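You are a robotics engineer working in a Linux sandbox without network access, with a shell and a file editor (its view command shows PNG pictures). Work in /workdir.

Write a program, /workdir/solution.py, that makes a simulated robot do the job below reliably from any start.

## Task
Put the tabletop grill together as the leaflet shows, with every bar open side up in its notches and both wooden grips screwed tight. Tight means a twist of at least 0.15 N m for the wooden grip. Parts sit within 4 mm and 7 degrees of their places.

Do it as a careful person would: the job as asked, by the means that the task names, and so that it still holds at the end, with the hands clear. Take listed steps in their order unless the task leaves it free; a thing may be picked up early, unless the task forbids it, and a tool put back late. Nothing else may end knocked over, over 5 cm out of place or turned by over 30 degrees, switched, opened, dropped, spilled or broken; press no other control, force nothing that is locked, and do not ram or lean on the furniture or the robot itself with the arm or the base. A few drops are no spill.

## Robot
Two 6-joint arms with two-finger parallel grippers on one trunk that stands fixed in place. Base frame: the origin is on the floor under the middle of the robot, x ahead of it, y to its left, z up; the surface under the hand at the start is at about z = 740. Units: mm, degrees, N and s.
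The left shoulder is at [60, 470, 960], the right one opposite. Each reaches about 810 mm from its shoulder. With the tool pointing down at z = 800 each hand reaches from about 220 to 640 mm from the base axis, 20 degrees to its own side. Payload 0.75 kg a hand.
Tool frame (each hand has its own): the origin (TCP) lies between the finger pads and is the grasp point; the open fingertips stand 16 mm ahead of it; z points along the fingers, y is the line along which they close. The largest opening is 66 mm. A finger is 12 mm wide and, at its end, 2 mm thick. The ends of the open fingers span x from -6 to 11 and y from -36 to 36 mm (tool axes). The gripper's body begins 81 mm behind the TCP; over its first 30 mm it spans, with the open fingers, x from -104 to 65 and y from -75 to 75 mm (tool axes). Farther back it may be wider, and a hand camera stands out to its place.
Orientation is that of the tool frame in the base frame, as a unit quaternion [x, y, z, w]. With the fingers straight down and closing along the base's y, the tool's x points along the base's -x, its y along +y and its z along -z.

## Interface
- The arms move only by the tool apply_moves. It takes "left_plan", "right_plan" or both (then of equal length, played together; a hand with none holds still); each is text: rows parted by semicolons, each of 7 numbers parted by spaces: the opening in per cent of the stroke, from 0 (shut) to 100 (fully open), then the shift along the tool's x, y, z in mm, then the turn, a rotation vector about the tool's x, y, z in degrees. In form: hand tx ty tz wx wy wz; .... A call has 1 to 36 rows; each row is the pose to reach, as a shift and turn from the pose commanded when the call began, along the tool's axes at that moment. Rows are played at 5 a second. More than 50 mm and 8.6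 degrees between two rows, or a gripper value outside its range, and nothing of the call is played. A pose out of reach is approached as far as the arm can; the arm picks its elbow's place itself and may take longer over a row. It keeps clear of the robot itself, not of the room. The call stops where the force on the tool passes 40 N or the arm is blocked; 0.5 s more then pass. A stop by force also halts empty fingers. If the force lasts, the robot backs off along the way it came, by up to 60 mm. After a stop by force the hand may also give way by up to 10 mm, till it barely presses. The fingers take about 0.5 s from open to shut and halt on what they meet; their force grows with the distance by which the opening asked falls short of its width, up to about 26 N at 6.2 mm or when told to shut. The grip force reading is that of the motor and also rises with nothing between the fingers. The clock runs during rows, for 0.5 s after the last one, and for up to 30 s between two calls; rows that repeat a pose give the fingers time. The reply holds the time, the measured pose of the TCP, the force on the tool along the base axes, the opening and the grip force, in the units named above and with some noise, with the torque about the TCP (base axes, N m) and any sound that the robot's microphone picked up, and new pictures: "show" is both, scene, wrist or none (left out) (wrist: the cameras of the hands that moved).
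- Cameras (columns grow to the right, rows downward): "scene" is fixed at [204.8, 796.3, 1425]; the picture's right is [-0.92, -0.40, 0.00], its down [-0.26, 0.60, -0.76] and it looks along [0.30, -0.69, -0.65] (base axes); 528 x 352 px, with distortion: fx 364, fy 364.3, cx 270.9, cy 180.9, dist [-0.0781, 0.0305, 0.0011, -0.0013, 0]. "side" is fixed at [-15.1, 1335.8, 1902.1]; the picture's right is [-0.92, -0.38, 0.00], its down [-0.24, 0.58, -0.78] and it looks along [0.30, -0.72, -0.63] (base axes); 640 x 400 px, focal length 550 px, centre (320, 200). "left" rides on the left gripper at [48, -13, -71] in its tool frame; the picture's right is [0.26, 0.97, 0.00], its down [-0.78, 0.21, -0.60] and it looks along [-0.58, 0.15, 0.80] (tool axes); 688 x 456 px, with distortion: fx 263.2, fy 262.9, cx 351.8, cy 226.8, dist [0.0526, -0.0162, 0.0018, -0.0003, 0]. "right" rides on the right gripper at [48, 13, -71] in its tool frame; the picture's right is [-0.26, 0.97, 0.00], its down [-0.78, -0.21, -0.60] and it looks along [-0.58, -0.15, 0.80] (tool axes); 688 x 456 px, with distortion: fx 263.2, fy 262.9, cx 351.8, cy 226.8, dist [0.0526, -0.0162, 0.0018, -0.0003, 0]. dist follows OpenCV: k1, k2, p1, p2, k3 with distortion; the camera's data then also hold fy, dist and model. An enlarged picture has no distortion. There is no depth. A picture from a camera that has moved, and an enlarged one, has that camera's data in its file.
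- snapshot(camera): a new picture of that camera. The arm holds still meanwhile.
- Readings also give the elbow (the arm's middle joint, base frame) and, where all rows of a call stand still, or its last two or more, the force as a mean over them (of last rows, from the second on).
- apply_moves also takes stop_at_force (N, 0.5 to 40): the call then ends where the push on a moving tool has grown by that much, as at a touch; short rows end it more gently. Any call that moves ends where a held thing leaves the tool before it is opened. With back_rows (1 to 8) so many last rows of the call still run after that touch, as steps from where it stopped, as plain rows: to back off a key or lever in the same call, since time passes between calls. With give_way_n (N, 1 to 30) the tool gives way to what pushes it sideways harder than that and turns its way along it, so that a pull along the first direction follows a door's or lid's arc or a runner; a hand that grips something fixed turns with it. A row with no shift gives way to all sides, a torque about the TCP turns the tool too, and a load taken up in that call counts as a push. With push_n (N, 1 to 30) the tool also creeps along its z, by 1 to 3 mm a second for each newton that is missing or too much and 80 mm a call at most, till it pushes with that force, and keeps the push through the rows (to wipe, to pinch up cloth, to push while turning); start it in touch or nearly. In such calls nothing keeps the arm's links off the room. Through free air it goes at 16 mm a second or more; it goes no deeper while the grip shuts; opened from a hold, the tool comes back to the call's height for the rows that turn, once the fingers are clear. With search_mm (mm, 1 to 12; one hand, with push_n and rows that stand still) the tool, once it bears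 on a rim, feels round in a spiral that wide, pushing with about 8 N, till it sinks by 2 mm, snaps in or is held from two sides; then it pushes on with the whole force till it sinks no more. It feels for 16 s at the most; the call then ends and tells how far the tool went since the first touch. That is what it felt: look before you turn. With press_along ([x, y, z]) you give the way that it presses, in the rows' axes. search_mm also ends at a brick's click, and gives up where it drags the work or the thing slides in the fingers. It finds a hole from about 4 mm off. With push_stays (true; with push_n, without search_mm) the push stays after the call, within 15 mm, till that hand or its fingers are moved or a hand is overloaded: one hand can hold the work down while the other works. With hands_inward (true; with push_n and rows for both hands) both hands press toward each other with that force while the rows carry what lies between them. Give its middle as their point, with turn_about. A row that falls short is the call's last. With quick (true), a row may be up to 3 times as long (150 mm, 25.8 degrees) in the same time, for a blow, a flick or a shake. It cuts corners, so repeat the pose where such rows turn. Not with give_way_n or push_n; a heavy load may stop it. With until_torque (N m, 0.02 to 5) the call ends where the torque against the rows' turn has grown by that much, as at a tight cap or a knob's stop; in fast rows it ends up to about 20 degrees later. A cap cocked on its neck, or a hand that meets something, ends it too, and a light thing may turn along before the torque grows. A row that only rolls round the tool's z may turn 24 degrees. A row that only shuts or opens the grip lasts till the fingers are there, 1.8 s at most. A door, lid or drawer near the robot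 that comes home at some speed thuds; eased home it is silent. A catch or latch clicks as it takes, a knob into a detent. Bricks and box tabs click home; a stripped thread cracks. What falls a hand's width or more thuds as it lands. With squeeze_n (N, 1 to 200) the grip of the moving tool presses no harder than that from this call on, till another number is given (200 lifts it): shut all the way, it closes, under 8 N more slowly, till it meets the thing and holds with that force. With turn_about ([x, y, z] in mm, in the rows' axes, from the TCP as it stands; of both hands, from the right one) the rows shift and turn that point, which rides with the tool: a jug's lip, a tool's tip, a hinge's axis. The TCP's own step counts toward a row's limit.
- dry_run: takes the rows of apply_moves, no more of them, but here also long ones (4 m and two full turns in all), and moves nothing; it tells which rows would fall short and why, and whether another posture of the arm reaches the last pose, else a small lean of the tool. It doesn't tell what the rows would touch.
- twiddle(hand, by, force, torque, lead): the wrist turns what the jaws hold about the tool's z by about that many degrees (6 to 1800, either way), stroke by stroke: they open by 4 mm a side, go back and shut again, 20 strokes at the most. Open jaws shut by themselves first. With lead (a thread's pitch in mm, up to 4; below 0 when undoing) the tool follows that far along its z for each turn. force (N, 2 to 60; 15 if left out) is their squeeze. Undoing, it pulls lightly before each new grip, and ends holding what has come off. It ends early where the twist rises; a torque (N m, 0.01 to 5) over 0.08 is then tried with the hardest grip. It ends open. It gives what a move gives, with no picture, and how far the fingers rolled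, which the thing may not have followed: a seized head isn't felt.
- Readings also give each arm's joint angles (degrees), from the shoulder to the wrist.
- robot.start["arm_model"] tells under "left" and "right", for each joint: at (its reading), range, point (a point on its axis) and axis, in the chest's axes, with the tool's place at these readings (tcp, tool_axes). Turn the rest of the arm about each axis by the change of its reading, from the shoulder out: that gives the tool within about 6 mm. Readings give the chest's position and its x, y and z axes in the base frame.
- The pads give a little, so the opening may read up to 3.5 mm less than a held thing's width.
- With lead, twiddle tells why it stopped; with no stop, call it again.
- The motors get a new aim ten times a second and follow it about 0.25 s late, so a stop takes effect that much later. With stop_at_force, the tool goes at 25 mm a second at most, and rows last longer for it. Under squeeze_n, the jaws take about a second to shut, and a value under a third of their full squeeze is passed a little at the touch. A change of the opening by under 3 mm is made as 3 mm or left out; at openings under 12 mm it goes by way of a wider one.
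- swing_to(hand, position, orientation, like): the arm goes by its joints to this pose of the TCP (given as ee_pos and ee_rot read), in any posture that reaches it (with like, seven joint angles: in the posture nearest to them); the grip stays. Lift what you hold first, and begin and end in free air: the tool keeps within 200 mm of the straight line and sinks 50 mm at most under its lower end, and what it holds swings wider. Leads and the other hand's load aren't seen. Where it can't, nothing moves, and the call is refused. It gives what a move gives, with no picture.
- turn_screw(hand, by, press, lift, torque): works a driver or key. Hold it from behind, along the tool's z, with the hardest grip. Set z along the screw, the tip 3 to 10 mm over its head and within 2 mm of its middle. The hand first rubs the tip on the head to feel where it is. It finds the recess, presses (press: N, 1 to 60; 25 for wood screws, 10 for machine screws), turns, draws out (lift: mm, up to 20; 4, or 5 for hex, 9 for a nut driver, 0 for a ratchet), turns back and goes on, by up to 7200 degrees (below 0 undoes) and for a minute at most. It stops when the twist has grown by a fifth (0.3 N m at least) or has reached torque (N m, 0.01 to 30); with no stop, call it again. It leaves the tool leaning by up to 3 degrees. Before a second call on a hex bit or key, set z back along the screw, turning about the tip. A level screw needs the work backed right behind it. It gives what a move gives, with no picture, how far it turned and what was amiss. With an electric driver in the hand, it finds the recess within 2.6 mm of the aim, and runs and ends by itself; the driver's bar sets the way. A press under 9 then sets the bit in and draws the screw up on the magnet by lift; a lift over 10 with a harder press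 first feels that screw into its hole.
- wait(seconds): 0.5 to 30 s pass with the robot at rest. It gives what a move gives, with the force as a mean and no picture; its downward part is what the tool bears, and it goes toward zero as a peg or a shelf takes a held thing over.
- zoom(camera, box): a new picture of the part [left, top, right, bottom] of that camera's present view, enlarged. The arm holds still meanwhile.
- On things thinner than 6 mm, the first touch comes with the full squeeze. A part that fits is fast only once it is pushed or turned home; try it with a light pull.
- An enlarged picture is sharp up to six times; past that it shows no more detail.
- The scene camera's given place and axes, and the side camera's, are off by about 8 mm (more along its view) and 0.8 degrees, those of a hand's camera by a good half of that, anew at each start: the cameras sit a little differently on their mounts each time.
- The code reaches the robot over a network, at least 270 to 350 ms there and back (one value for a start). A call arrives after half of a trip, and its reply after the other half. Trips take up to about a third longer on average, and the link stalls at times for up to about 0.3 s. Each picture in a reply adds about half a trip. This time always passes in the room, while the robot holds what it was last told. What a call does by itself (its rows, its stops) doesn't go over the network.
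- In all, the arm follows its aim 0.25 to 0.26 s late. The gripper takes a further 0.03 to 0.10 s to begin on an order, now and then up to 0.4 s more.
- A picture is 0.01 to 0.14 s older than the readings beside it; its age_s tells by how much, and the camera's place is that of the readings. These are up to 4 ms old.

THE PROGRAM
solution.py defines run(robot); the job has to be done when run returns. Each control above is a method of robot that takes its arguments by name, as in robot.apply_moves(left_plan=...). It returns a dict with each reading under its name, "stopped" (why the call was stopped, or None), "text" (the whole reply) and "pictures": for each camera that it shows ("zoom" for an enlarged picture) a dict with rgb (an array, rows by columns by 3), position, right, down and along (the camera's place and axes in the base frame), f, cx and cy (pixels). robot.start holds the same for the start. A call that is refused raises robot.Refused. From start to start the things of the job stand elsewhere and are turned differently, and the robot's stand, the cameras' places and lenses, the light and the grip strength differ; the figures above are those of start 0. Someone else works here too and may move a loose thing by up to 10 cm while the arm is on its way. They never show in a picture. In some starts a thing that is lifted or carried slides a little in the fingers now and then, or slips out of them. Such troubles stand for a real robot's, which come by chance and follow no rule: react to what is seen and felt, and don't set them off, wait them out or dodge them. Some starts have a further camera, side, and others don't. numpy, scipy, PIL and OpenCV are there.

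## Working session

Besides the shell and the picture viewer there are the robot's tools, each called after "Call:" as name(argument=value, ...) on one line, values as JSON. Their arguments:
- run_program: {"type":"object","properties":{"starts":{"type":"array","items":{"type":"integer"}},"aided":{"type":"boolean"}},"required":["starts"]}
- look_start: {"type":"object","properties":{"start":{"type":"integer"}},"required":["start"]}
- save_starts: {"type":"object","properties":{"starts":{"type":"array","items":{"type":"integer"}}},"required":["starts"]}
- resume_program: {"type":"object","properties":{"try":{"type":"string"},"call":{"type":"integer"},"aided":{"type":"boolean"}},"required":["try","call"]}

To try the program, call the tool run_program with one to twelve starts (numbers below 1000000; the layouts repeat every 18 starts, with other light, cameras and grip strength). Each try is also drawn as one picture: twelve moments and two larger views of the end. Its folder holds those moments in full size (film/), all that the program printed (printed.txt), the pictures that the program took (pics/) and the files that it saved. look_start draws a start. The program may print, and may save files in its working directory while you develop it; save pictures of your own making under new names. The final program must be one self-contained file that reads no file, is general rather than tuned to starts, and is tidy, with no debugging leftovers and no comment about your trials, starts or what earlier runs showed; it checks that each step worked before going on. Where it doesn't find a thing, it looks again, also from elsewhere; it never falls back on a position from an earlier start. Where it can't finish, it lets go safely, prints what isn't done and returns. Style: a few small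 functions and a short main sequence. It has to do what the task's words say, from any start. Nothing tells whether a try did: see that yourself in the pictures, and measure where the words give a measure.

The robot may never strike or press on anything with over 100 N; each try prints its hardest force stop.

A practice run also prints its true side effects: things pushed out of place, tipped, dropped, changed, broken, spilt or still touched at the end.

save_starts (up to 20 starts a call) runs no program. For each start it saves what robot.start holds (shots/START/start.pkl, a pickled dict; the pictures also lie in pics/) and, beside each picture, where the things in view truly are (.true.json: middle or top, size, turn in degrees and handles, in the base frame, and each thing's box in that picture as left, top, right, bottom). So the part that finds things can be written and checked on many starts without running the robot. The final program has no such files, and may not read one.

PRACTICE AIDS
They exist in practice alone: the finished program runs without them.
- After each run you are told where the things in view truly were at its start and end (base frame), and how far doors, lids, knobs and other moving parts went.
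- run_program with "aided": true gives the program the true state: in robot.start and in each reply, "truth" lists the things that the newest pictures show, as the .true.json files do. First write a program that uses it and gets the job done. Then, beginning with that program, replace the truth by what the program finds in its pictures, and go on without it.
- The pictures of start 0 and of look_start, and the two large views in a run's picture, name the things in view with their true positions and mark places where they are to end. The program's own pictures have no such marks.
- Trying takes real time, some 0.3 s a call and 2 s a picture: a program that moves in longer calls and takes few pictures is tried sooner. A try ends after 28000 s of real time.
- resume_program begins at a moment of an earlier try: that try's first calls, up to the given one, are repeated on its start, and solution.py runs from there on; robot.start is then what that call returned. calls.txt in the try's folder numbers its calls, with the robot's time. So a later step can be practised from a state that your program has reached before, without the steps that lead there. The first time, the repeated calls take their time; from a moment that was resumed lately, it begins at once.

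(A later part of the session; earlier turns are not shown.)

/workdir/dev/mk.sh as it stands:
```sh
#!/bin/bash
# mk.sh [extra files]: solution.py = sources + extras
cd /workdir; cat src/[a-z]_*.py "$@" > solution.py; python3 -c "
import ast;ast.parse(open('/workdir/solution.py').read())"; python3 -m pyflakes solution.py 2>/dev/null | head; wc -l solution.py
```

```bash
cd /workdir && cat src/g_motion.py src/h_look.py
```

```text
# ---------------------------------------------------------------- moving

HOME = np.array([10, -20, 100, 0, 90, 0.0])
HAND_BALLS = np.array([[0, 0, -200, 55], [0, 0, -145, 55], [0, 0, -95, 80], [-85, 0, -115, 42], [55, 0, -80, 38],
                       [0, 0, -45, 62], [0, 0, 0, 40]])
TRUNK = [block((0, 183), (-585, 585), (TABLE, 848))] + [lathe(*shoulder(side)[:2], [(radius, TABLE), (radius, top)])
                                                        for side in (-1, 1) for radius, top in ((115, 920), (75, 1100))]


class Trouble(Exception):
    """A step that did not go as planned."""


@functools.lru_cache(None)
def hand_points(width):
    solids = gripper_solids(width)
    return np.concatenate([skin(solids[:2], 4), skin(solids[2:], 14)])


def bulk(arm):
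    """Points on the hand and on what it holds, in the tool's axes."""
    if arm.held:
        return np.concatenate([hand_points(round(arm.width)), carry(arm.held.pose, arm.held.shape.skin)])
    return hand_points(round(max(arm.width, arm.opening)))


def obstacles(world, *but):
    return relief_of(world.known(*but), TRUNK + world.barriers)


def balls(arm, q):
    """Spheres round the forearm, the hand and what it holds."""
    frames, own = links(arm.side, q), HAND_BALLS
    if arm.held:
        own = np.concatenate([own, np.insert(carry(arm.held.pose, arm.held.kind.core), 3, 25, 1)])
    forearm = shift(z=np.arange(0, 300, 60))[:, :3, 3]
    return np.concatenate([carry(frames[2], forearm), carry(frames[5], own[:, :3])], -2), np.r_[[45] * 5, own[:, 3]]


def arm_gap(arm, q, other, other_q):
    (a, ra), (b, rb) = balls(arm, q), balls(other, other_q)
    return (norm(a[..., :, None, :] - b[..., None, :, :], axis=-1) - ra[:, None] - rb).min((-1, -2))


def order(world, control, **arguments):
    """Calls one of the robot's controls and takes the readings."""
    try:
        reply = getattr(world.robot, control)(**arguments)
    except world.robot.Refused as refusal:
        raise Trouble(refusal)
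    for arm in world.arms:
        arm.read(reply)
    return reply


def note_stop(arm, reply):
    """After a stop, or a pose out of reach, the commanded pose is no longer known well."""
    reason = reply["stopped"] or ("out of reach" in reply["text"] and "a pose was out of reach")
    if reason:
        arm.aim, arm.sense, arm.adrift = arm.q + lead(arm, arm.q, 0), np.zeros(6), True
        if arm.held and "left the tool" in reason:
            arm.held.lose()
    return reason


def lead(arm, q, sense):
    """How far ahead of each joint its aim lies while it turns in this sense. The shoulder's grows with its load."""
    load = 0.68 * np.sin((q[1] + 11) * DEG) + 0.41 * np.sin((q[1] + q[2]) * DEG)
    play, sag = np.array([[0.13, 0.47 + 0.78 * load, 0.38, 0.17, 0.19, 0.13], [0, 1.68 * load, 0.33, 0, 0.1, 0]])
    return sense * play - sag - arm.trim


def swing(world, arm, q):
    """Goes to joint angles by the robot's own means, after which the commanded pose is known."""
    aim = q + lead(arm, q, 0)
    T = forward(arm.side, aim)
    reply = order(world, "swing_to", hand=arm.name, position=T[:3, 3].tolist(), like=np.insert(q, 2, 0).tolist(),
                  orientation=Rotation.from_matrix(T[:3, :3]).as_quat().tolist())
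    arm.aim, arm.sense, arm.adrift = aim, np.zeros(6), False
    if note_stop(arm, reply):
        raise Trouble(reply["stopped"])


def command(world, arm, aims, **options):
    """Sends joint aims as rows; returns why the robot stopped, if it did."""
    for first in range(0, len(aims), 22):
        part = np.array(aims[first:first + 22])
        steps = step_of(inv(forward(arm.side, arm.aim)) @ forward(arm.side, part))
        rows = ";".join(" ".join(f"{v:.3f}" for v in (arm.opening / OPEN * 100, *step[3:], *step[:3])) for step in steps)
        reply = order(world, "apply_moves", squeeze_n=arm.squeeze, **{arm.name + "_plan": rows}, **options)
        arm.aim = part[-1]
        if reason := note_stop(arm, reply):
            return reason


def between(arm, start, end, stride=45.0):
    """Joint angles on the way from start to end, at most stride apart."""
    T = forward(arm.side, np.linspace(start, end, 9))
    steps = step_of(inv(T[:-1]) @ T[1:])
    count = 8 * max(norm(steps[:, 3:], axis=1).max() / stride, norm(steps[:, :3], axis=1).max() / 7.5)
    return list(np.linspace(start, end, int(count) + 2)[1:])


def follow(world, arm, path, onward=False):
    """Goes along joint angles, each joint led by as much as it trails. onward builds on the lead that it has now."""
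    at, aims = arm.q, [arm.aim]
    extra = onward * (arm.aim - at - lead(arm, at, arm.sense))
    for q in path:
        moves = abs(q - at) > 0.03
        arm.sense, at = np.where(moves, np.sign(q - at), arm.sense), np.where(moves, q, at)
        aims += between(arm, aims[-1], at + lead(arm, at, arm.sense) + extra)
    world.drift(arm, abs(np.diff([arm.q, *path], axis=0)).sum(0))
    if reason := command(world, arm, aims[1:] + aims[-1:] * (not onward)):
        raise Trouble(reason)


def line(arm, start, end, stride):
    step = step_of(inv(start) @ end)
    count = int(max(norm(step[3:]) / stride, norm(step[:3]) / 5)) + 1
    return list(arm.joints(start @ frame(np.outer(np.arange(1, count + 1) / count, step))))


def nudge(world, arm, tool, marks, least=0.55):
    """A short step that brings marks (tool axes) to where they are at a tool pose.
    Shoulder and elbow have much play, so they turn back only for more than least degrees."""
    points, twists, weights = carry(arm.tool(), marks), arm.tool_slopes(arm.q)[:, :6].T, (1, 1, 0.5)
    J = ((np.cross(twists[:, None, :3] * DEG, points) + twists[:, None, 3:]) * weights).reshape(6, -1).T
    error = ((carry(tool, marks) - points) * weights).ravel()
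    if abs(error).max() > 60:
        raise Trouble("the hand is far from its place")
    step = np.linalg.lstsq(J, error, rcond=None)[0]
    free = (step * arm.sense >= 0) | (abs(step) > (0, least, least, 0, 0, 0))
    follow(world, arm, [arm.q + np.linalg.lstsq(J * free, error, rcond=None)[0]], onward=True)


def settle(world, arm, tool, marks, within):
    """Corrects in free air until the marks are at their places."""
    for _ in range(4):
        if norm((carry(arm.tool(), marks) - carry(tool, marks)) * (1, 1, 0.3), axis=1).max() < within:
            break
        nudge(world, arm, tool, marks)


def is_home(arm):
    return norm(arm.q - HOME) < 5


def is_in_way(arm, path, other):
    """Whether a path leads near the other arm, and nearer than at its start."""
    gaps = arm_gap(arm, np.array([arm.q, *path]), other, other.q)
    return gaps.min() < min(15, gaps[0] - 3)


def way(arm, goal, relief, other=None):
    """The lowest clear path to joint angles, if there is one: straight up, across by the joints, straight down."""
    points, ends = bulk(arm), arm.tool(np.array([arm.q, goal]))
    heights = (0, 25, 50, 80, 120, 170, 230, 300)
    for up, down in sorted(itertools.product(heights, heights), key=sum):
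        rise = line(arm, ends[0], shift(z=up) @ ends[0], 8 if arm.held else 15) if up else [arm.q]
        fall = line(arm, ends[1], shift(z=down) @ ends[1], 25)[::-1] if down else []
        across = between(arm, rise[-1], (fall + [goal])[0], 15)
        path = rise + across[2::3] + fall + [goal]
        if joint_room(np.array(path)).min() < -6 or other and is_in_way(arm, path, other):
            continue
        if relief.room(carry(arm.tool(np.array(rise[-1:] + across)), points), 10).min() > 12:
            return path


def travel(world, arm, goal):
    """Goes to joint angles through free air. The other arm makes room if it can, or else is gone round."""
    if arm.adrift:
        arm.adrift = False
        swing(world, arm, arm.joints(shift(z=20) @ arm.tool()).clip(JOINT_LOW - 3, JOINT_HIGH))
    other, relief = world.other(arm), obstacles(world)
    path = way(arm, goal, relief)
    if path and not is_home(other) and is_in_way(arm, path, other):
        with contextlib.suppress(Trouble):
            if goal is not HOME and not other.held:
                travel(world, other, HOME)
        path = path if is_home(other) else way(arm, goal, relief, other)
    if path is None:
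        raise Trouble("no clear way")
    follow(world, arm, path)
    arm.trim += 0.1 * (arm.q - goal).clip(-0.5, 0.5) * (abs(path[0] - goal) > 3)


def set_opening(world, arm, opening):
    """Lets the arm go slack where it is and moves the fingers."""
    arm.opening, arm.sense = opening, 0.5 * arm.sense
    aims = between(arm, arm.aim, arm.q + lead(arm, arm.q, arm.sense))
    command(world, arm, aims + aims[-1:])


# ---------------------------------------------------------------- looking

WHOLE_TABLE = (500, 0, 560)


def postures(arm):
    """The joint angles of an arm; of one that holds a part also those in which it may back away from it, or screw it on."""
    if not arm.held:
        return [arm.q]
    rolled = [np.r_[arm.q[:5], angle] for angle in range(-160, 161, 40) if arm.held.kind is WOODEN_GRIP]
    return [arm.q, arm.joints(arm.tool() @ HOVER), *rolled]


def viewpoint(world, arm, points, distances, elevations, unlike, thing=None):
    """Joint angles from which a hand camera sees the points well, and from another side than the directions unlike."""
    count, centre, other = 4000, points.mean(0), world.other(arm)
    azimuth, spin = RANDOM.uniform(-180, 180, (2, count))
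    distance, elevation, pitch = (RANDOM.uniform(*ends, count) for ends in (distances, elevations, (14, 28)))
    cameras = (shift(*centre) @ turn("z", azimuth) @ turn("y", 90 - elevation) @ shift(z=distance) @ turn("x", 180)
               @ turn("z", spin) @ turn("x", -pitch))
    q = arm.joints(cameras @ inv(arm.lens()))
    costs = abs(q - arm.q).max(1) / 300 + abs(q[:, 3]) / 200 + distance / 500
    for direction in unlike:
        costs += np.maximum(0, unit(cameras[:, :3, 3] - centre) @ direction) ** 3
    gaps = np.min([arm_gap(arm, q, other, posture) for posture in postures(other)], 0)
    costs[(joint_room(q) < 3) | (gaps < 25)] = np.inf
    relief, best = obstacles(world), (np.inf, None)
    for k in np.argsort(costs)[:150]:
        if costs[k] < best[0] and relief.room(carry(arm.tool(q[k]), bulk(arm)), 10) > 25:
            view = View(arm.sample, arm, q[k], arm.width)
            seen = unhidden(view.picture, carry(inv(camera_of(view)), points), world.screens(view, thing))
            cost = costs[k] + 3 * (1 - len(seen) / len(points))
            if cost < best[0] and way(arm, q[k], relief, other if other.held else None):
                best = (cost, q[k])
    return best[1]


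def take_picture(world, arm, points=None):
    """A picture by a hand camera, enlarged round the points if some are given."""
    order(world, "wait", seconds=0.5)
    if points is None:
        data = world.robot.snapshot(camera=arm.name)["pictures"][arm.name]
    else:
        pixels = arm.sample.project(carry(inv(arm.tool() @ arm.lens()), points)).clip(0, arm.sample.size)
        size = arm.sample.size * np.clip(((np.ptp(pixels, axis=0) + 24) / arm.sample.size).max(), 0.2, 0.9)
        corner = ((pixels.min(0) + pixels.max(0) - size) / 2).clip(0, arm.sample.size - size)
        data = world.robot.zoom(camera=arm.name, box=np.r_[corner, corner + size].round().tolist())["pictures"]["zoom"]
    return View(Picture(data, arm.cast), arm, inverse(arm.side, shift(*-arm.bias) @ arm.given_tool(data)), arm.width)


def sight(view, point):
    return unit(camera_of(view)[:3, 3] - point)


def look_over(world, arm, area, earlier, enlarge=True):
    """A list with a view of an area (x, y, radius) from another side than the earlier views; empty if there is none."""
    points = np.concatenate([circle(*area[:2], 0, share * area[2], 8)[1:] for share in (0.5, 1)])
    points[:, 2] = np.maximum(TABLE + 20, 3 - relief_of(world.known()).room(points[:, None], 10))
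    unlike = [sight(view, points.mean(0)) for view in earlier]
    q = viewpoint(world, arm, points, (1.2 * area[2] + 120, 1.6 * area[2] + 240), (45, 85), unlike)
    if q is None:
        return []
    travel(world, arm, q)
    return [take_picture(world, arm, np.concatenate([points, points - (0, 0, 25)]) if enlarge else None)]


def looker(world, y):
    """The arm on that side, unless its hand is full."""
    arm = world.arms[int(y < 0)]
    return world.other(arm) if arm.held and abs(y) < 250 else arm


def free_seats(world, kind):
    """Places made for a kind of part, on the boards or in the grill."""
    boards = [(world.box, kind.seats), (world.rack, RACK_SEATS if kind is GRILL_BAR else ()),
              (world.board, HOLDER_SEATS if kind is NOTCHED_BEARER else PEG_SEATS if kind is WOODEN_GRIP else ())]
    seats = [board.pose @ seat for board, seats in boards if board.pose is not None for seat in seats]
    return [seat for seat in seats if not any(is_at(thing, seat, 10) for thing in world.known() if thing.kind is kind)]


def is_at(thing, place, within):
    """Whether a thing sits within so many millimetres, and twice as many degrees, of a place."""
    if thing.pose is None or thing.holder:
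        return False
    step = step_of(inv(place @ shift(*thing.shape.middle)) @ thing.pose @ thing.kind.spins @ shift(*thing.shape.middle))
    ends = step[:, :3] * np.maximum(0.5, np.array([0, 1, 1]) * thing.shape.high[0] * DEG) * (1, 1, len(thing.kind.spins) < 3)
    gaps = np.maximum(norm(step[:, 3:] * (0.8, 0.8, 1), axis=1), norm(ends, axis=1))
    return bool(((gaps < within) & (abs(step[:, 2]) < 20)).any())


def occupant(world, kind, seat, within=3):
    return next((thing for thing in world.known() if thing.kind is kind and is_at(thing, world.box.pose @ seat, within)), None)


def is_shut_in(world, kind):
    """Where several bars sit in their places, the bearers do too, and they and the pan can no longer move."""
    bars = [seat for seat in GRILL_BAR.seats if occupant(world, GRILL_BAR, seat)]
    return kind in (COAL_PAN, NOTCHED_BEARER) and len(bars) > 2


def verify(world, thing, guess, views):
    """Takes two closer looks from other sides at what may be a thing. True if two views agree on its pose."""
    kind, centre, close = thing.kind, carry(guess, thing.shape.middle[None])[0], []
    for _ in range(2):
        for view in look_over(world, looker(world, centre[1]), (*centre[:2], thing.shape.radius + 25), views[-1:] + close):
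            close.append(view)
            observe(world, view)
    relief = relief_of(world.known() if kind.grasps else [])
    stances = turn("x", np.arange(0, 181, 30)) if len(kind.stances) > 2 else kind.stances
    turns = (turn("z", heading(guess)) @ BOTH_WAYS[:, None] @ stances).reshape(-1, 4, 4)
    poses = [guess, *settled(relief, thing.shape, shift(*centre) @ turns @ shift(*-thing.shape.middle))]
    trials = [(pose, leeway(relief, kind, pose), view) for view in close[:1] for pose in poses]
    return (hunt(world, thing, trials + trials_in(world, close, kind, (*centre[:2], 60)), close + views, needed=2)
            or hunt(world, thing, leaning(world, close, kind, (*centre[:2], 60)), close + views, needed=3))


def discover(world, thing, views, area):
    """Tries to find a lost thing anywhere in an area; where it was lost, it may lean on something. True if it is found."""
    before = world.save()
    if not (hunt(world, thing, trials_in(world, views[-1:], thing.kind, area), views)
            or area[:2] == thing.last and hunt(world, thing, leaning(world, views, thing.kind, area), views)):
        return False
    guess = thing.pose
    world.restore(before)
    return verify(world, thing, guess, views)


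def search(world, things, views, area):
    """Tries to find lost things in the views, first in their seats and then anywhere in an area."""
    for anywhere in (False, True):
        failed = []
        for thing in things:
            if thing.pose is None and thing.kind.name not in failed:
                seats = [(seat, SEATED, view) for view in views[-1:] for seat in free_seats(world, thing.kind)]
                if not (discover(world, thing, views, area) if anywhere else hunt(world, thing, seats, views)):
                    failed.append(thing.kind.name)


def find(world, things):
    """Looks for lost things round where they were last, each place from two sides, and then all over the table."""
    places = [(*place, 170) for place in dict.fromkeys(thing.last for thing in things if thing.pose is None)]
    everywhere = [(x, y, 170) for x in (340, 560) for y in range(-500, 501, 200)]
    everywhere.sort(key=lambda area: min((np.hypot(area[0] - x, area[1] - y) for x, y, _ in places), default=0))
    for area in places + everywhere:
        arm, views = looker(world, area[1]), []
        for _ in range(2):
            if all(thing.pose is not None for thing in things):
                return
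            for view in look_over(world, arm, area, views):
                views.append(view)
                observe(world, view)
                search(world, things, views, (*area[:2], area[2] + 60))


def relocate(world, thing, guesses, views):
    """Finds a thing anew: at one of the guesses (pose, spread), in the views, or by looking round. What is on it goes along."""
    riders = [(part, inv(thing.pose) @ part.pose) for part in world.riders(thing)]
    for lost in [thing] + [part for part, _ in riders]:
        lost.lose()
    for view in views:
        observe(world, view)
    if not hunt(world, thing, [(*guess, view) for view in views[-1:] for guess in guesses], views):
        search(world, [thing], views, (*thing.last, 150))
        find(world, [thing])
    if thing.pose is None:
        raise Trouble(f"the {thing.kind.name} is not to be seen")
    for part, pose in riders:
        world.put(part, thing.pose @ pose, SEATED)


def reexamine(world, thing, earlier):
    """Takes a close look at a thing that has not shown where it should, and looks for it if it is not there."""
    if is_shut_in(world, thing.kind) and world.box.bears(thing.pose):
        return
    close = look_over(world, looker(world, thing.pose[1, 3]), (*thing.pose[:2, 3], min(170, thing.shape.radius + 25)), earlier)
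    if close and thing not in observe(world, close[0]):
        relocate(world, thing, [(thing.pose, ANYHOW if thing.kind.grasps else LEVEL)], close)


def inspect(world):
    """Looks at the grill from two sides."""
    views, shown, matched = [], [], []
    for arm in world.arms:
        for view in look_over(world, arm, (*world.box.pose[:2, 3], 150), views):
            views.append(view)
            matched += observe(world, view)
            shown += [part for part in world.riders(world.box) if shows_much(world, view, part)]
    for thing in [world.box] + world.riders(world.box):
        if thing not in matched and (thing in shown or thing is world.box):
            reexamine(world, thing, views)


def find_board(world, board, views, bare, mix_ups):
    """A board is known by what lies on it. That also matches one place on, or turned, so its bare outline decides."""
    before, kind = world.save(), board.kind
    if board.pose is None and hunt(world, board, trials_in(world, views, kind, WHOLE_TABLE), views, least=200):
        guess, close = board.pose, []
        world.restore(before)
        for _ in range(2):
            close += look_over(world, looker(world, guess[1, 3]), (*guess[:2, 3], 170), close)
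        views += close
        board.kind = kind._replace(shape=bare, tint=ANY_COLOUR)
        if not hunt(world, board, [(guess @ step, LEVEL, view) for view in close for step in mix_ups], views[::-1]):
            board.kind = kind


def find_boards(world, views):
    """True once the firebox, the rack of bars and the board with the other parts are found."""
    if world.box.pose is not None or hunt(world, world.box, trials_in(world, views, BOX, WHOLE_TABLE), views, least=200):
        find_board(world, world.rack, views, RACK, shift(y=[-30, 0, 30]))
        find_board(world, world.board, views, BOARD, [*shift(y=[-38, 0, 38]), *shift(y=[112, 150, 188]) @ turn("z", 180)])
    return all(board.pose is not None for board in world.things[:3])


def survey(world):
    """Learns how the cameras sit and finds the firebox, the boards and the parts that have seats on them."""
    world.barriers = [block((150, 999), (-800, 800), (TABLE, 860)), block((620, 999), (-800, 800), (TABLE, 1010))]
    for arm in world.arms:
        swing(world, arm, HOME)
    views = []
    for attempt in range(3):
        for arm in world.arms:
            own = [view for view in views if view.arm is arm]
            for y in (0, 380, 0, 330):
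                own += look_over(world, arm, (480, -y * arm.side, 170), own[-2::-2], enlarge=False)
            views = [view for view in views if view.arm is not arm] + own
            if world.box.pose is None:
                world.learn_mount(arm, [view.picture for view in own])
        if find_boards(world, views):
            break
    if world.box.pose is None:
        raise Trouble("the firebox is not to be seen")
    world.barriers = leaflet_room(world.box)
    world.table = table_top(world, views)
    for thing in world.things[3:]:
        hunt(world, thing, [(seat, SEATED, views[-1]) for seat in free_seats(world, thing.kind)[len(thing.kind.seats):]], views[::-1])
        board = world.rack if thing.kind is GRILL_BAR else world.board
        thing.last = thing.last if board.pose is None else tuple(board.pose[:2, 3])


def table_top(world, views):
    """Points that are surely on the table: under the boards, and from there to its near edge, where that shows."""
    corners = np.concatenate([carry(board.pose, board.shape.corners)[:, :2] for board in world.known()])
    xs, scores = corners[:, 0].min() - np.arange(0, 160, 2), 0
    for view in views:
        picture, back = unexplained(world, view), inv(camera_of(view))
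        points = carry(back, block(xs, np.arange(-550, 551, 10), [TABLE])).reshape(len(xs), -1, 3)
        normals = picture.normals(points, back[:3, 1]) * picture.shows(points)[..., None]
        scores = scores + picture.rate(picture.project(points), normals, 1.5)
    edge = xs[np.argmax(scores > max(0.25, 0.8 * scores.max()))]
    return np.concatenate([corners, np.column_stack([np.full(len(corners), edge), corners[:, 1]])])


def leaflet_room(box):
    """Steps that enclose the leaflet, which leans back behind the firebox."""
    x, y = carry(box.pose, FIREBOX.corners)[:, 0].max() + 55, box.pose[1, 3]
    return [block((x + 30 * k, 999), (y - 250, y + 250), (TABLE, TABLE + 52 * (k + 1))) for k in range(5)]
```

```bash
cd /workdir && cat src/j_skills.py src/l_job.py src/z_main.py
```

```text
# ---------------------------------------------------------------- picking and placing

FINGERTIPS = block((-25, 25), (-15, 15), [16])
SPIRAL = np.concatenate([circle(0, 0, 0, radius, count)[1:, :2] for radius, count in ((0, 1), (1.5, 6), (3, 9))])


def recheck(world, thing, view):
    """Makes sure of a thing in a view, or else in an enlarged one. Where it has moved much, it is found again and the plan is void."""
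    before = thing.pose
    if thing not in observe(world, view):
        view = take_picture(world, view.arm, outline(thing)[1])
        if thing not in observe(world, view):
            relocate(world, thing, [(before, ANYHOW if thing.kind.grasps else LEVEL)], [view])
            if not is_at(thing, before, 6):
                raise Trouble(f"the {thing.kind.name} has moved")


def grasp_depth(thing, tool):
    """How far the fingertips reach down past the thing's top."""
    own = carry(inv(tool) @ thing.pose, thing.shape.skin)
    return 16 - own[norm(own[:, :2], axis=1) < 25, 2].min()


def close_on(world, thing, arm, grasp):
    """Looks at a thing from just above, goes down round it and shuts the fingers; returns the tool's goal."""
    def aim():
        tools, costs = best_tools(arm, thing.kind, *as_grasped(thing.kind, thing.pose[None], grasp), obstacles(world, thing))
        if costs[0] == np.inf:
            raise Trouble("no room for the grasp")
        return tools[0]

    arm.opening = OPEN
    world.loosen(thing, (0.3, 0.3, 1, 1.5, 1.5, 0.3) if thing.kind.grasps else SLACK)
    for again in range(4):
        travel(world, arm, arm.joints(aim() @ HOVER))
        if again:
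            observe(world, take_picture(world, arm))
        else:
            recheck(world, thing, take_picture(world, arm))
        tool = aim()
        gap = step_of(inv(arm.tool()) @ tool @ HOVER)
        if norm(gap[:3]) < 8 and norm(gap[3:]) < 15:
            break
    else:
        raise Trouble(f"the hand does not get over the {thing.kind.name}")
    arm.opening, depth = as_grasped(thing.kind, thing.pose[None], grasp)[1].opening, grasp_depth(thing, tool) + 4
    follow(world, arm, line(arm, arm.tool(), tool @ shift(z=-depth), 12))
    settle(world, arm, tool @ shift(z=-depth), FINGERTIPS, 1.2)
    for left in (0.6 * depth, 0.25 * depth, -grasp.sink):
        nudge(world, arm, tool @ shift(z=-left), FINGERTIPS, 0.3)
        if (inv(arm.tool()) @ tool)[2, 3] > max(0, left) + 6.5:
            raise Trouble(f"the fingers have met something over the {thing.kind.name}")
    settle(world, arm, tool @ shift(z=grasp.sink), FINGERTIPS, 1.2)
    shut(world, arm, thing, grasp)
    return tool


def holds(arm, grasp):
    """Whether the opening suits the grasp; the pads give a little."""
    return max(grasp.width - 4, 0.3) < arm.width < grasp.width + 2.5


def shut(world, arm, thing, grasp):
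    arm.squeeze = 15 if thing.kind is GREASE_CUP else FULL_SQUEEZE
    set_opening(world, arm, 0)
    width = arm.width
    if not holds(arm, grasp):
        let_go(world, arm, max(grasp.opening, min(OPEN, width + 8)))
        if thing.kind.grasps:
            thing.lose()
        else:
            world.loosen(thing, LEVEL)
        raise Trouble(f"the fingers shut to {width} mm on the {thing.kind.name}")


def pick(world, thing, arm, grasp):
    tool = close_on(world, thing, arm, grasp)
    centred = frame(step_of(inv(arm.tool()) @ tool) * (0, 1, 0, 1, 0, 1)) @ inv(grasp.tool)
    thing.holder, thing.grasp, thing.source, arm.held = arm, grasp, arm.tool() @ centred, thing
    world.put(thing, centred, (0.7, 1, 0.7, 1, 0.4, 1))


def set_down(world, arm):
    """From here on a held part counts as standing where it is."""
    thing, arm.held = arm.held, None
    if thing:
        pose, thing.holder = thing.where(), None
        world.put(thing, pose, (2, 2, 1.5, 2, 2, 2))


def let_go(world, arm, opening):
    """Opens the fingers and draws them back."""
    set_down(world, arm)
    set_opening(world, arm, opening)
    start, arm.squeeze = arm.tool(), FULL_SQUEEZE
    follow(world, arm, line(arm, start, start @ shift(z=-30), 6))
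    arm.opening = OPEN
    follow(world, arm, line(arm, arm.tool(), start @ HOVER, 15))


def outline(thing):
    """Points on a part and round it."""
    points = carry(thing.where(), thing.shape.skin[::1 + len(thing.shape.skin) // 40])
    return points, np.concatenate([points + d for d in block((-30, 30), (-30, 30), [-15])])


def watch(world, thing, board):
    """Measures how a part sits in the fingers, and the board under it, by the hand's own camera and by the other's."""
    arm, other = thing.holder, world.other(thing.holder)
    world.loosen(thing, (0.3, 4, 0.3, 3, 0.1, 3))
    views = [take_picture(world, arm)]
    matched = observe(world, views[0])
    if thing not in matched and not holds(arm, thing.grasp):
        thing.lose()
        raise Trouble(f"the {thing.kind.name} has slipped out")
    unlike = [unit(thing.where()[:3, 0] * sign) for sign in (1, -1)] if thing.kind.spins is BOTH_WAYS else []
    for _ in range(3):
        points, around = outline(thing)
        q = viewpoint(world, other, points, (220, 480), (25, 60), unlike, thing)
        if q is None:
            break
        travel(world, other, q)
        views.append(take_picture(world, other, around))
        seen = observe(world, views[-1])
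        matched += seen
        if thing in seen:
            break
        unlike.append(sight(views[-1], points.mean(0)))
        world.loosen(thing, (1, 10, 1, 6, 0.2, 6))
        if all([observe(world, view, [thing]) for view in (views[0], views[-1])]):
            break
    if board not in matched and board.bears(thing.where()):
        for view in look_over(world, other, (*board.pose[:2, 3], 170), [], enlarge=False):
            recheck(world, board, view)


def insert(world, thing, place, slack):
    """Lowers a held part until it bears; while it is over slack too high, feels round for the way in. Returns its height."""
    arm, tool, offsets, excess = thing.holder, place @ inv(thing.pose), list(SPIRAL), 0
    span = max(25, 0.7 * thing.shape.high[0])
    marks = carry(thing.pose, block((-span, span), (-25, 25), [0]))

    def height():
        return (thing.where() - place)[2, 3]

    settle(world, arm, shift(z=height()) @ tool, marks, 0.8)
    for _ in range(40):
        before, down = height(), min(4.5, 7.5 - excess) * (excess < 6)
        if before < slack - 10 or not down and (before < slack or len(offsets) == 1):
            break
        offsets = offsets[not down:]
        nudge(world, arm, shift(*offsets[0], before - down) @ tool, marks, 0.2 if down else 0.55)
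        excess = max(0, excess + down - abs(before - height()))
    return height()


def lower(world, thing, step, slack):
    """Carries a held part to the step's place, checks on it there and lets it down. Returns how high it stays."""
    arm, target = thing.holder, step.board.pose @ step.place
    lift = shift(z=8 - obstacles(world).room(carry(target, thing.shape.skin), 5))
    travel(world, arm, arm.joints(lift @ target @ inv(thing.pose)))
    watch(world, thing, step.board)
    return insert(world, thing, step.board.pose @ step.place, slack)


def leave(world, thing, step):
    """Lets go of a part and sees where it has come to rest."""
    let_go(world, step.arm, step.grasp.opening)
    if step.place[2, 2] < -0.3:
        return thing.lose()
    other, views = world.other(step.arm), [take_picture(world, step.arm)]
    if is_home(other):
        views += look_over(world, other, (*thing.pose[:2, 3], thing.shape.radius + 25), views)
    else:
        views.append(take_picture(world, other, outline(thing)[1]))
    relocate(world, thing, [(step.board.pose @ step.place, SEATED), (thing.pose, ANYHOW)], views)


def roll(world, arm, angle, rate, **options):
    """Turns the last joint alone; clockwise seen from above is positive."""
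    end = np.r_[arm.aim[:5], angle * arm.side]
    return command(world, arm, np.linspace(arm.aim, end, int(abs(end - arm.aim)[5] / rate) + 2)[1:], **options)


def resists(world, arm):
    """Whether what the fingers hold stays so tight under further turning that they slip on it."""
    torques = []
    for _ in range(4):
        roll(world, arm, arm.aim[5] * arm.side + 4, 5)
        torques.append(arm.torque[2])
    return np.mean(torques[1:]) > 0.18


def screw_tight(world, thing, step):
    """Turns a grip that stands on its stud, stroke by stroke. True once it is tight."""
    arm, upright = step.arm, step.board.pose @ step.place @ shift(z=54) @ turn("y", 180)

    def centre(within):
        settle(world, arm, upright @ turn("z", heading(inv(upright) @ arm.tool())), FINGERTIPS, within)

    set_down(world, arm)
    for _ in range(10):
        tight = roll(world, arm, 148, 7.2, until_torque=0.12) and holds(arm, step.grasp) and resists(world, arm)
        if not holds(arm, step.grasp):
            raise Trouble("the fingers have slid off the wooden grip")
        if tight:
            return True
        set_opening(world, arm, 34)
        centre(2.5)
        if reason := roll(world, arm, -160, 22):
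            raise Trouble(reason)
        centre(1.8)
        shut(world, arm, thing, step.grasp)
    return False


# ---------------------------------------------------------------- the job

def withdraw(world, arm):
    with contextlib.suppress(Trouble):
        if arm.opening < OPEN:
            let_go(world, arm, min(OPEN, max(arm.opening, arm.width + 8)))
    with contextlib.suppress(Trouble):
        if not is_home(arm):
            travel(world, arm, HOME)


@contextlib.contextmanager
def attempt(world):
    """After a step that fails, empty hands go home, so that another try can begin."""
    try:
        yield
    except (Trouble, ValueError) as trouble:
        print("A step failed:", trouble)
        for arm in sorted(world.arms, key=lambda arm: arm.adrift) * 2:
            if not arm.held:
                withdraw(world, arm)
        if world.box.pose is None:
            raise


def is_done(world, kind, seat):
    """A grip must also have been felt to be tight; twice, if it looks a little out of place."""
    if kind is not WOODEN_GRIP:
        return bool(occupant(world, kind, seat, 15 if is_shut_in(world, kind) else 3))
    thing = occupant(world, kind, seat, 8)
    return bool(thing) and thing.tight >= (1 if occupant(world, kind, seat) else 2)


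def missing(world, kinds):
    return [kind.name for kind in kinds for seat in kind.seats if not is_done(world, kind, seat)]


def put_back(world, thing):
    step = step_to(world, 0, thing.holder, thing.grasp, thing.source)
    lower(world, thing, step, 6)
    leave(world, thing, step)


def next_step(world, kind, seat, spoken_for, ahead=False):
    """The part to move next for a seat, and how. One in a hand, astray in the grill or dropped goes first."""
    goal, things = world.box.pose @ seat, [thing for thing in world.things if thing.kind is kind and thing not in spoken_for]
    for thing in [arm.held for arm in world.arms if arm.held]:
        step = thing in things and route(world, thing, goal, ahead)
        if step and step.cost < np.inf and thing.failures % 3:
            return thing, step
        put_back(world, thing)
    for thing in world.things:
        if thing.pose is not None and thing.misses > 2:
            reexamine(world, thing, [])
    find(world, things)
    options, others = [], [other for other in kind.seats if not np.allclose(other, seat)]
    seated = [occupant(world, kind, other, 8 if kind is WOODEN_GRIP else 3) for other in others]
    for thing in things:
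        if thing.pose is not None and not (kind is WOODEN_GRIP and thing in seated):
            step = route(world, thing, world.box.pose @ seat, ahead)
            urgency = 100 if thing in world.riders(world.box) else 20 * (thing.failures == 1)
            options.append((step.cost + (5 if thing in seated else -urgency), thing, step))
    cost, thing, step = min(options, key=lambda option: option[0], default=(np.inf, None, None))
    if cost == np.inf:
        world.tries[kind.name] += 1 if options else 4
        hemmed = [thing for _, thing, _ in options if thing not in seated and grasp_costs(world, thing, thing.pose[None]) == np.inf]
        if hemmed and not ahead:
            shove(world, RANDOM.choice(hemmed))
        raise Trouble(f"no {kind.name} could be taken to its place")
    return thing, step


def move_part(world, thing, step):
    """Takes a part one step on its way, to a relay or to its seat. A grip is screwed on there."""
    screwed, again = step.final and thing.kind is WOODEN_GRIP, bool(thing.holder)
    thing.failures += 1
    if screwed and is_at(thing, step.board.pose @ step.place, 8):
        withdraw(world, world.other(step.arm))
        close_on(world, thing, step.arm, step.grasp)
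    else:
        if not again:
            pick(world, thing, step.arm, step.grasp)
        slack = 9 if screwed else 4.5 if thing.kind.spins is ALL_ROUND else 2.2
        if lower(world, thing, step, slack) > slack + 5 * again:
            raise Trouble(f"the {thing.kind.name} does not go in")
    tight = thing.tight + 1 if screwed and screw_tight(world, thing, step) else 0
    leave(world, thing, step)
    thing.tight = tight
    thing.failures -= is_at(thing, step.board.pose @ step.place, 3 if step.final else 10)


def make_ready(world, kind):
    """Passes parts to the hand that is to fit them, while the empty firebox can still serve for that."""
    ready = []
    for _ in range(5 * len(kind.seats)):
        with attempt(world):
            if len(ready) < len(kind.seats):
                thing, step = next_step(world, kind, kind.seats[len(ready)], ready, ahead=True)
                if step.final:
                    ready.append(thing)
                else:
                    move_part(world, thing, step)
    world.tries.clear()


def install(world, kind):
    """Fills a kind's seats, the farthest first, until each part is seen to sit in its place or too many tries are spent."""
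    bearers = is_shut_in(world, NOTCHED_BEARER) or all(occupant(world, NOTCHED_BEARER, seat, 6) for seat in NOTCHED_BEARER.seats)
    if is_shut_in(world, kind) or kind is GRILL_BAR and not bearers:
        return
    seats = kind.seats[np.argsort(-stretches(world, kind, world.box.pose)[0])]
    while world.tries[kind.name] < 3 * len(seats) + 10:
        filled = list(itertools.takewhile(lambda seat: is_done(world, kind, seat), seats))
        if len(filled) == len(seats):
            return
        world.tries[kind.name] += 1
        with attempt(world):
            move_part(world, *next_step(world, kind, seats[len(filled)], [occupant(world, kind, seat) for seat in filled]))


def assemble(world, kinds):
    """Fits what is missing of these kinds, in their order, and looks the work over."""
    for _ in range(3):
        for kind in kinds:
            install(world, kind)
        with attempt(world):
            inspect(world)
        if not missing(world, kinds):
            return


def retire(world):
    """Sets down what a hand still holds, takes both hands away and tells what is not done."""
    for arm in world.arms * 2:
        with contextlib.suppress(Trouble, ValueError):
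            if arm.held and world.box.pose is not None:
                put_back(world, arm.held)
        withdraw(world, arm)
    left = [kind.name for kind in LEAFLET_ORDER] if world.box.pose is None else missing(world, LEAFLET_ORDER)
    print("Not done: " + ", ".join(left) if left else "The grill is put together.")


def run(robot):
    arms = [Arm(name, robot.start) for name in ("left", "right")]
    kinds = [BOX, PARTS_BOARD, BAR_RACK] + [kind for kind in LEAFLET_ORDER for _ in kind.seats]
    world = World(robot, arms, [Thing(kind) for kind in kinds])
    try:
        survey(world)
        with attempt(world):
            find(world, world.things)
        draw_near(world)
        for kind in (WOODEN_GRIP, GREASE_CUP):
            make_ready(world, kind)
        for stage in range(len(LEAFLET_ORDER)):
            assemble(world, LEAFLET_ORDER[:stage + 1])
        if missing(world, LEAFLET_ORDER):
            world.tries.clear()
            assemble(world, LEAFLET_ORDER)
    except (Trouble, ValueError) as trouble:
        print("Stopped:", trouble)
    retire(world)
```

```bash
cd /workdir && diff -r src dev/src_036 && dev/mk.sh dev/hooks.py
```

```text
2239 solution.py
```

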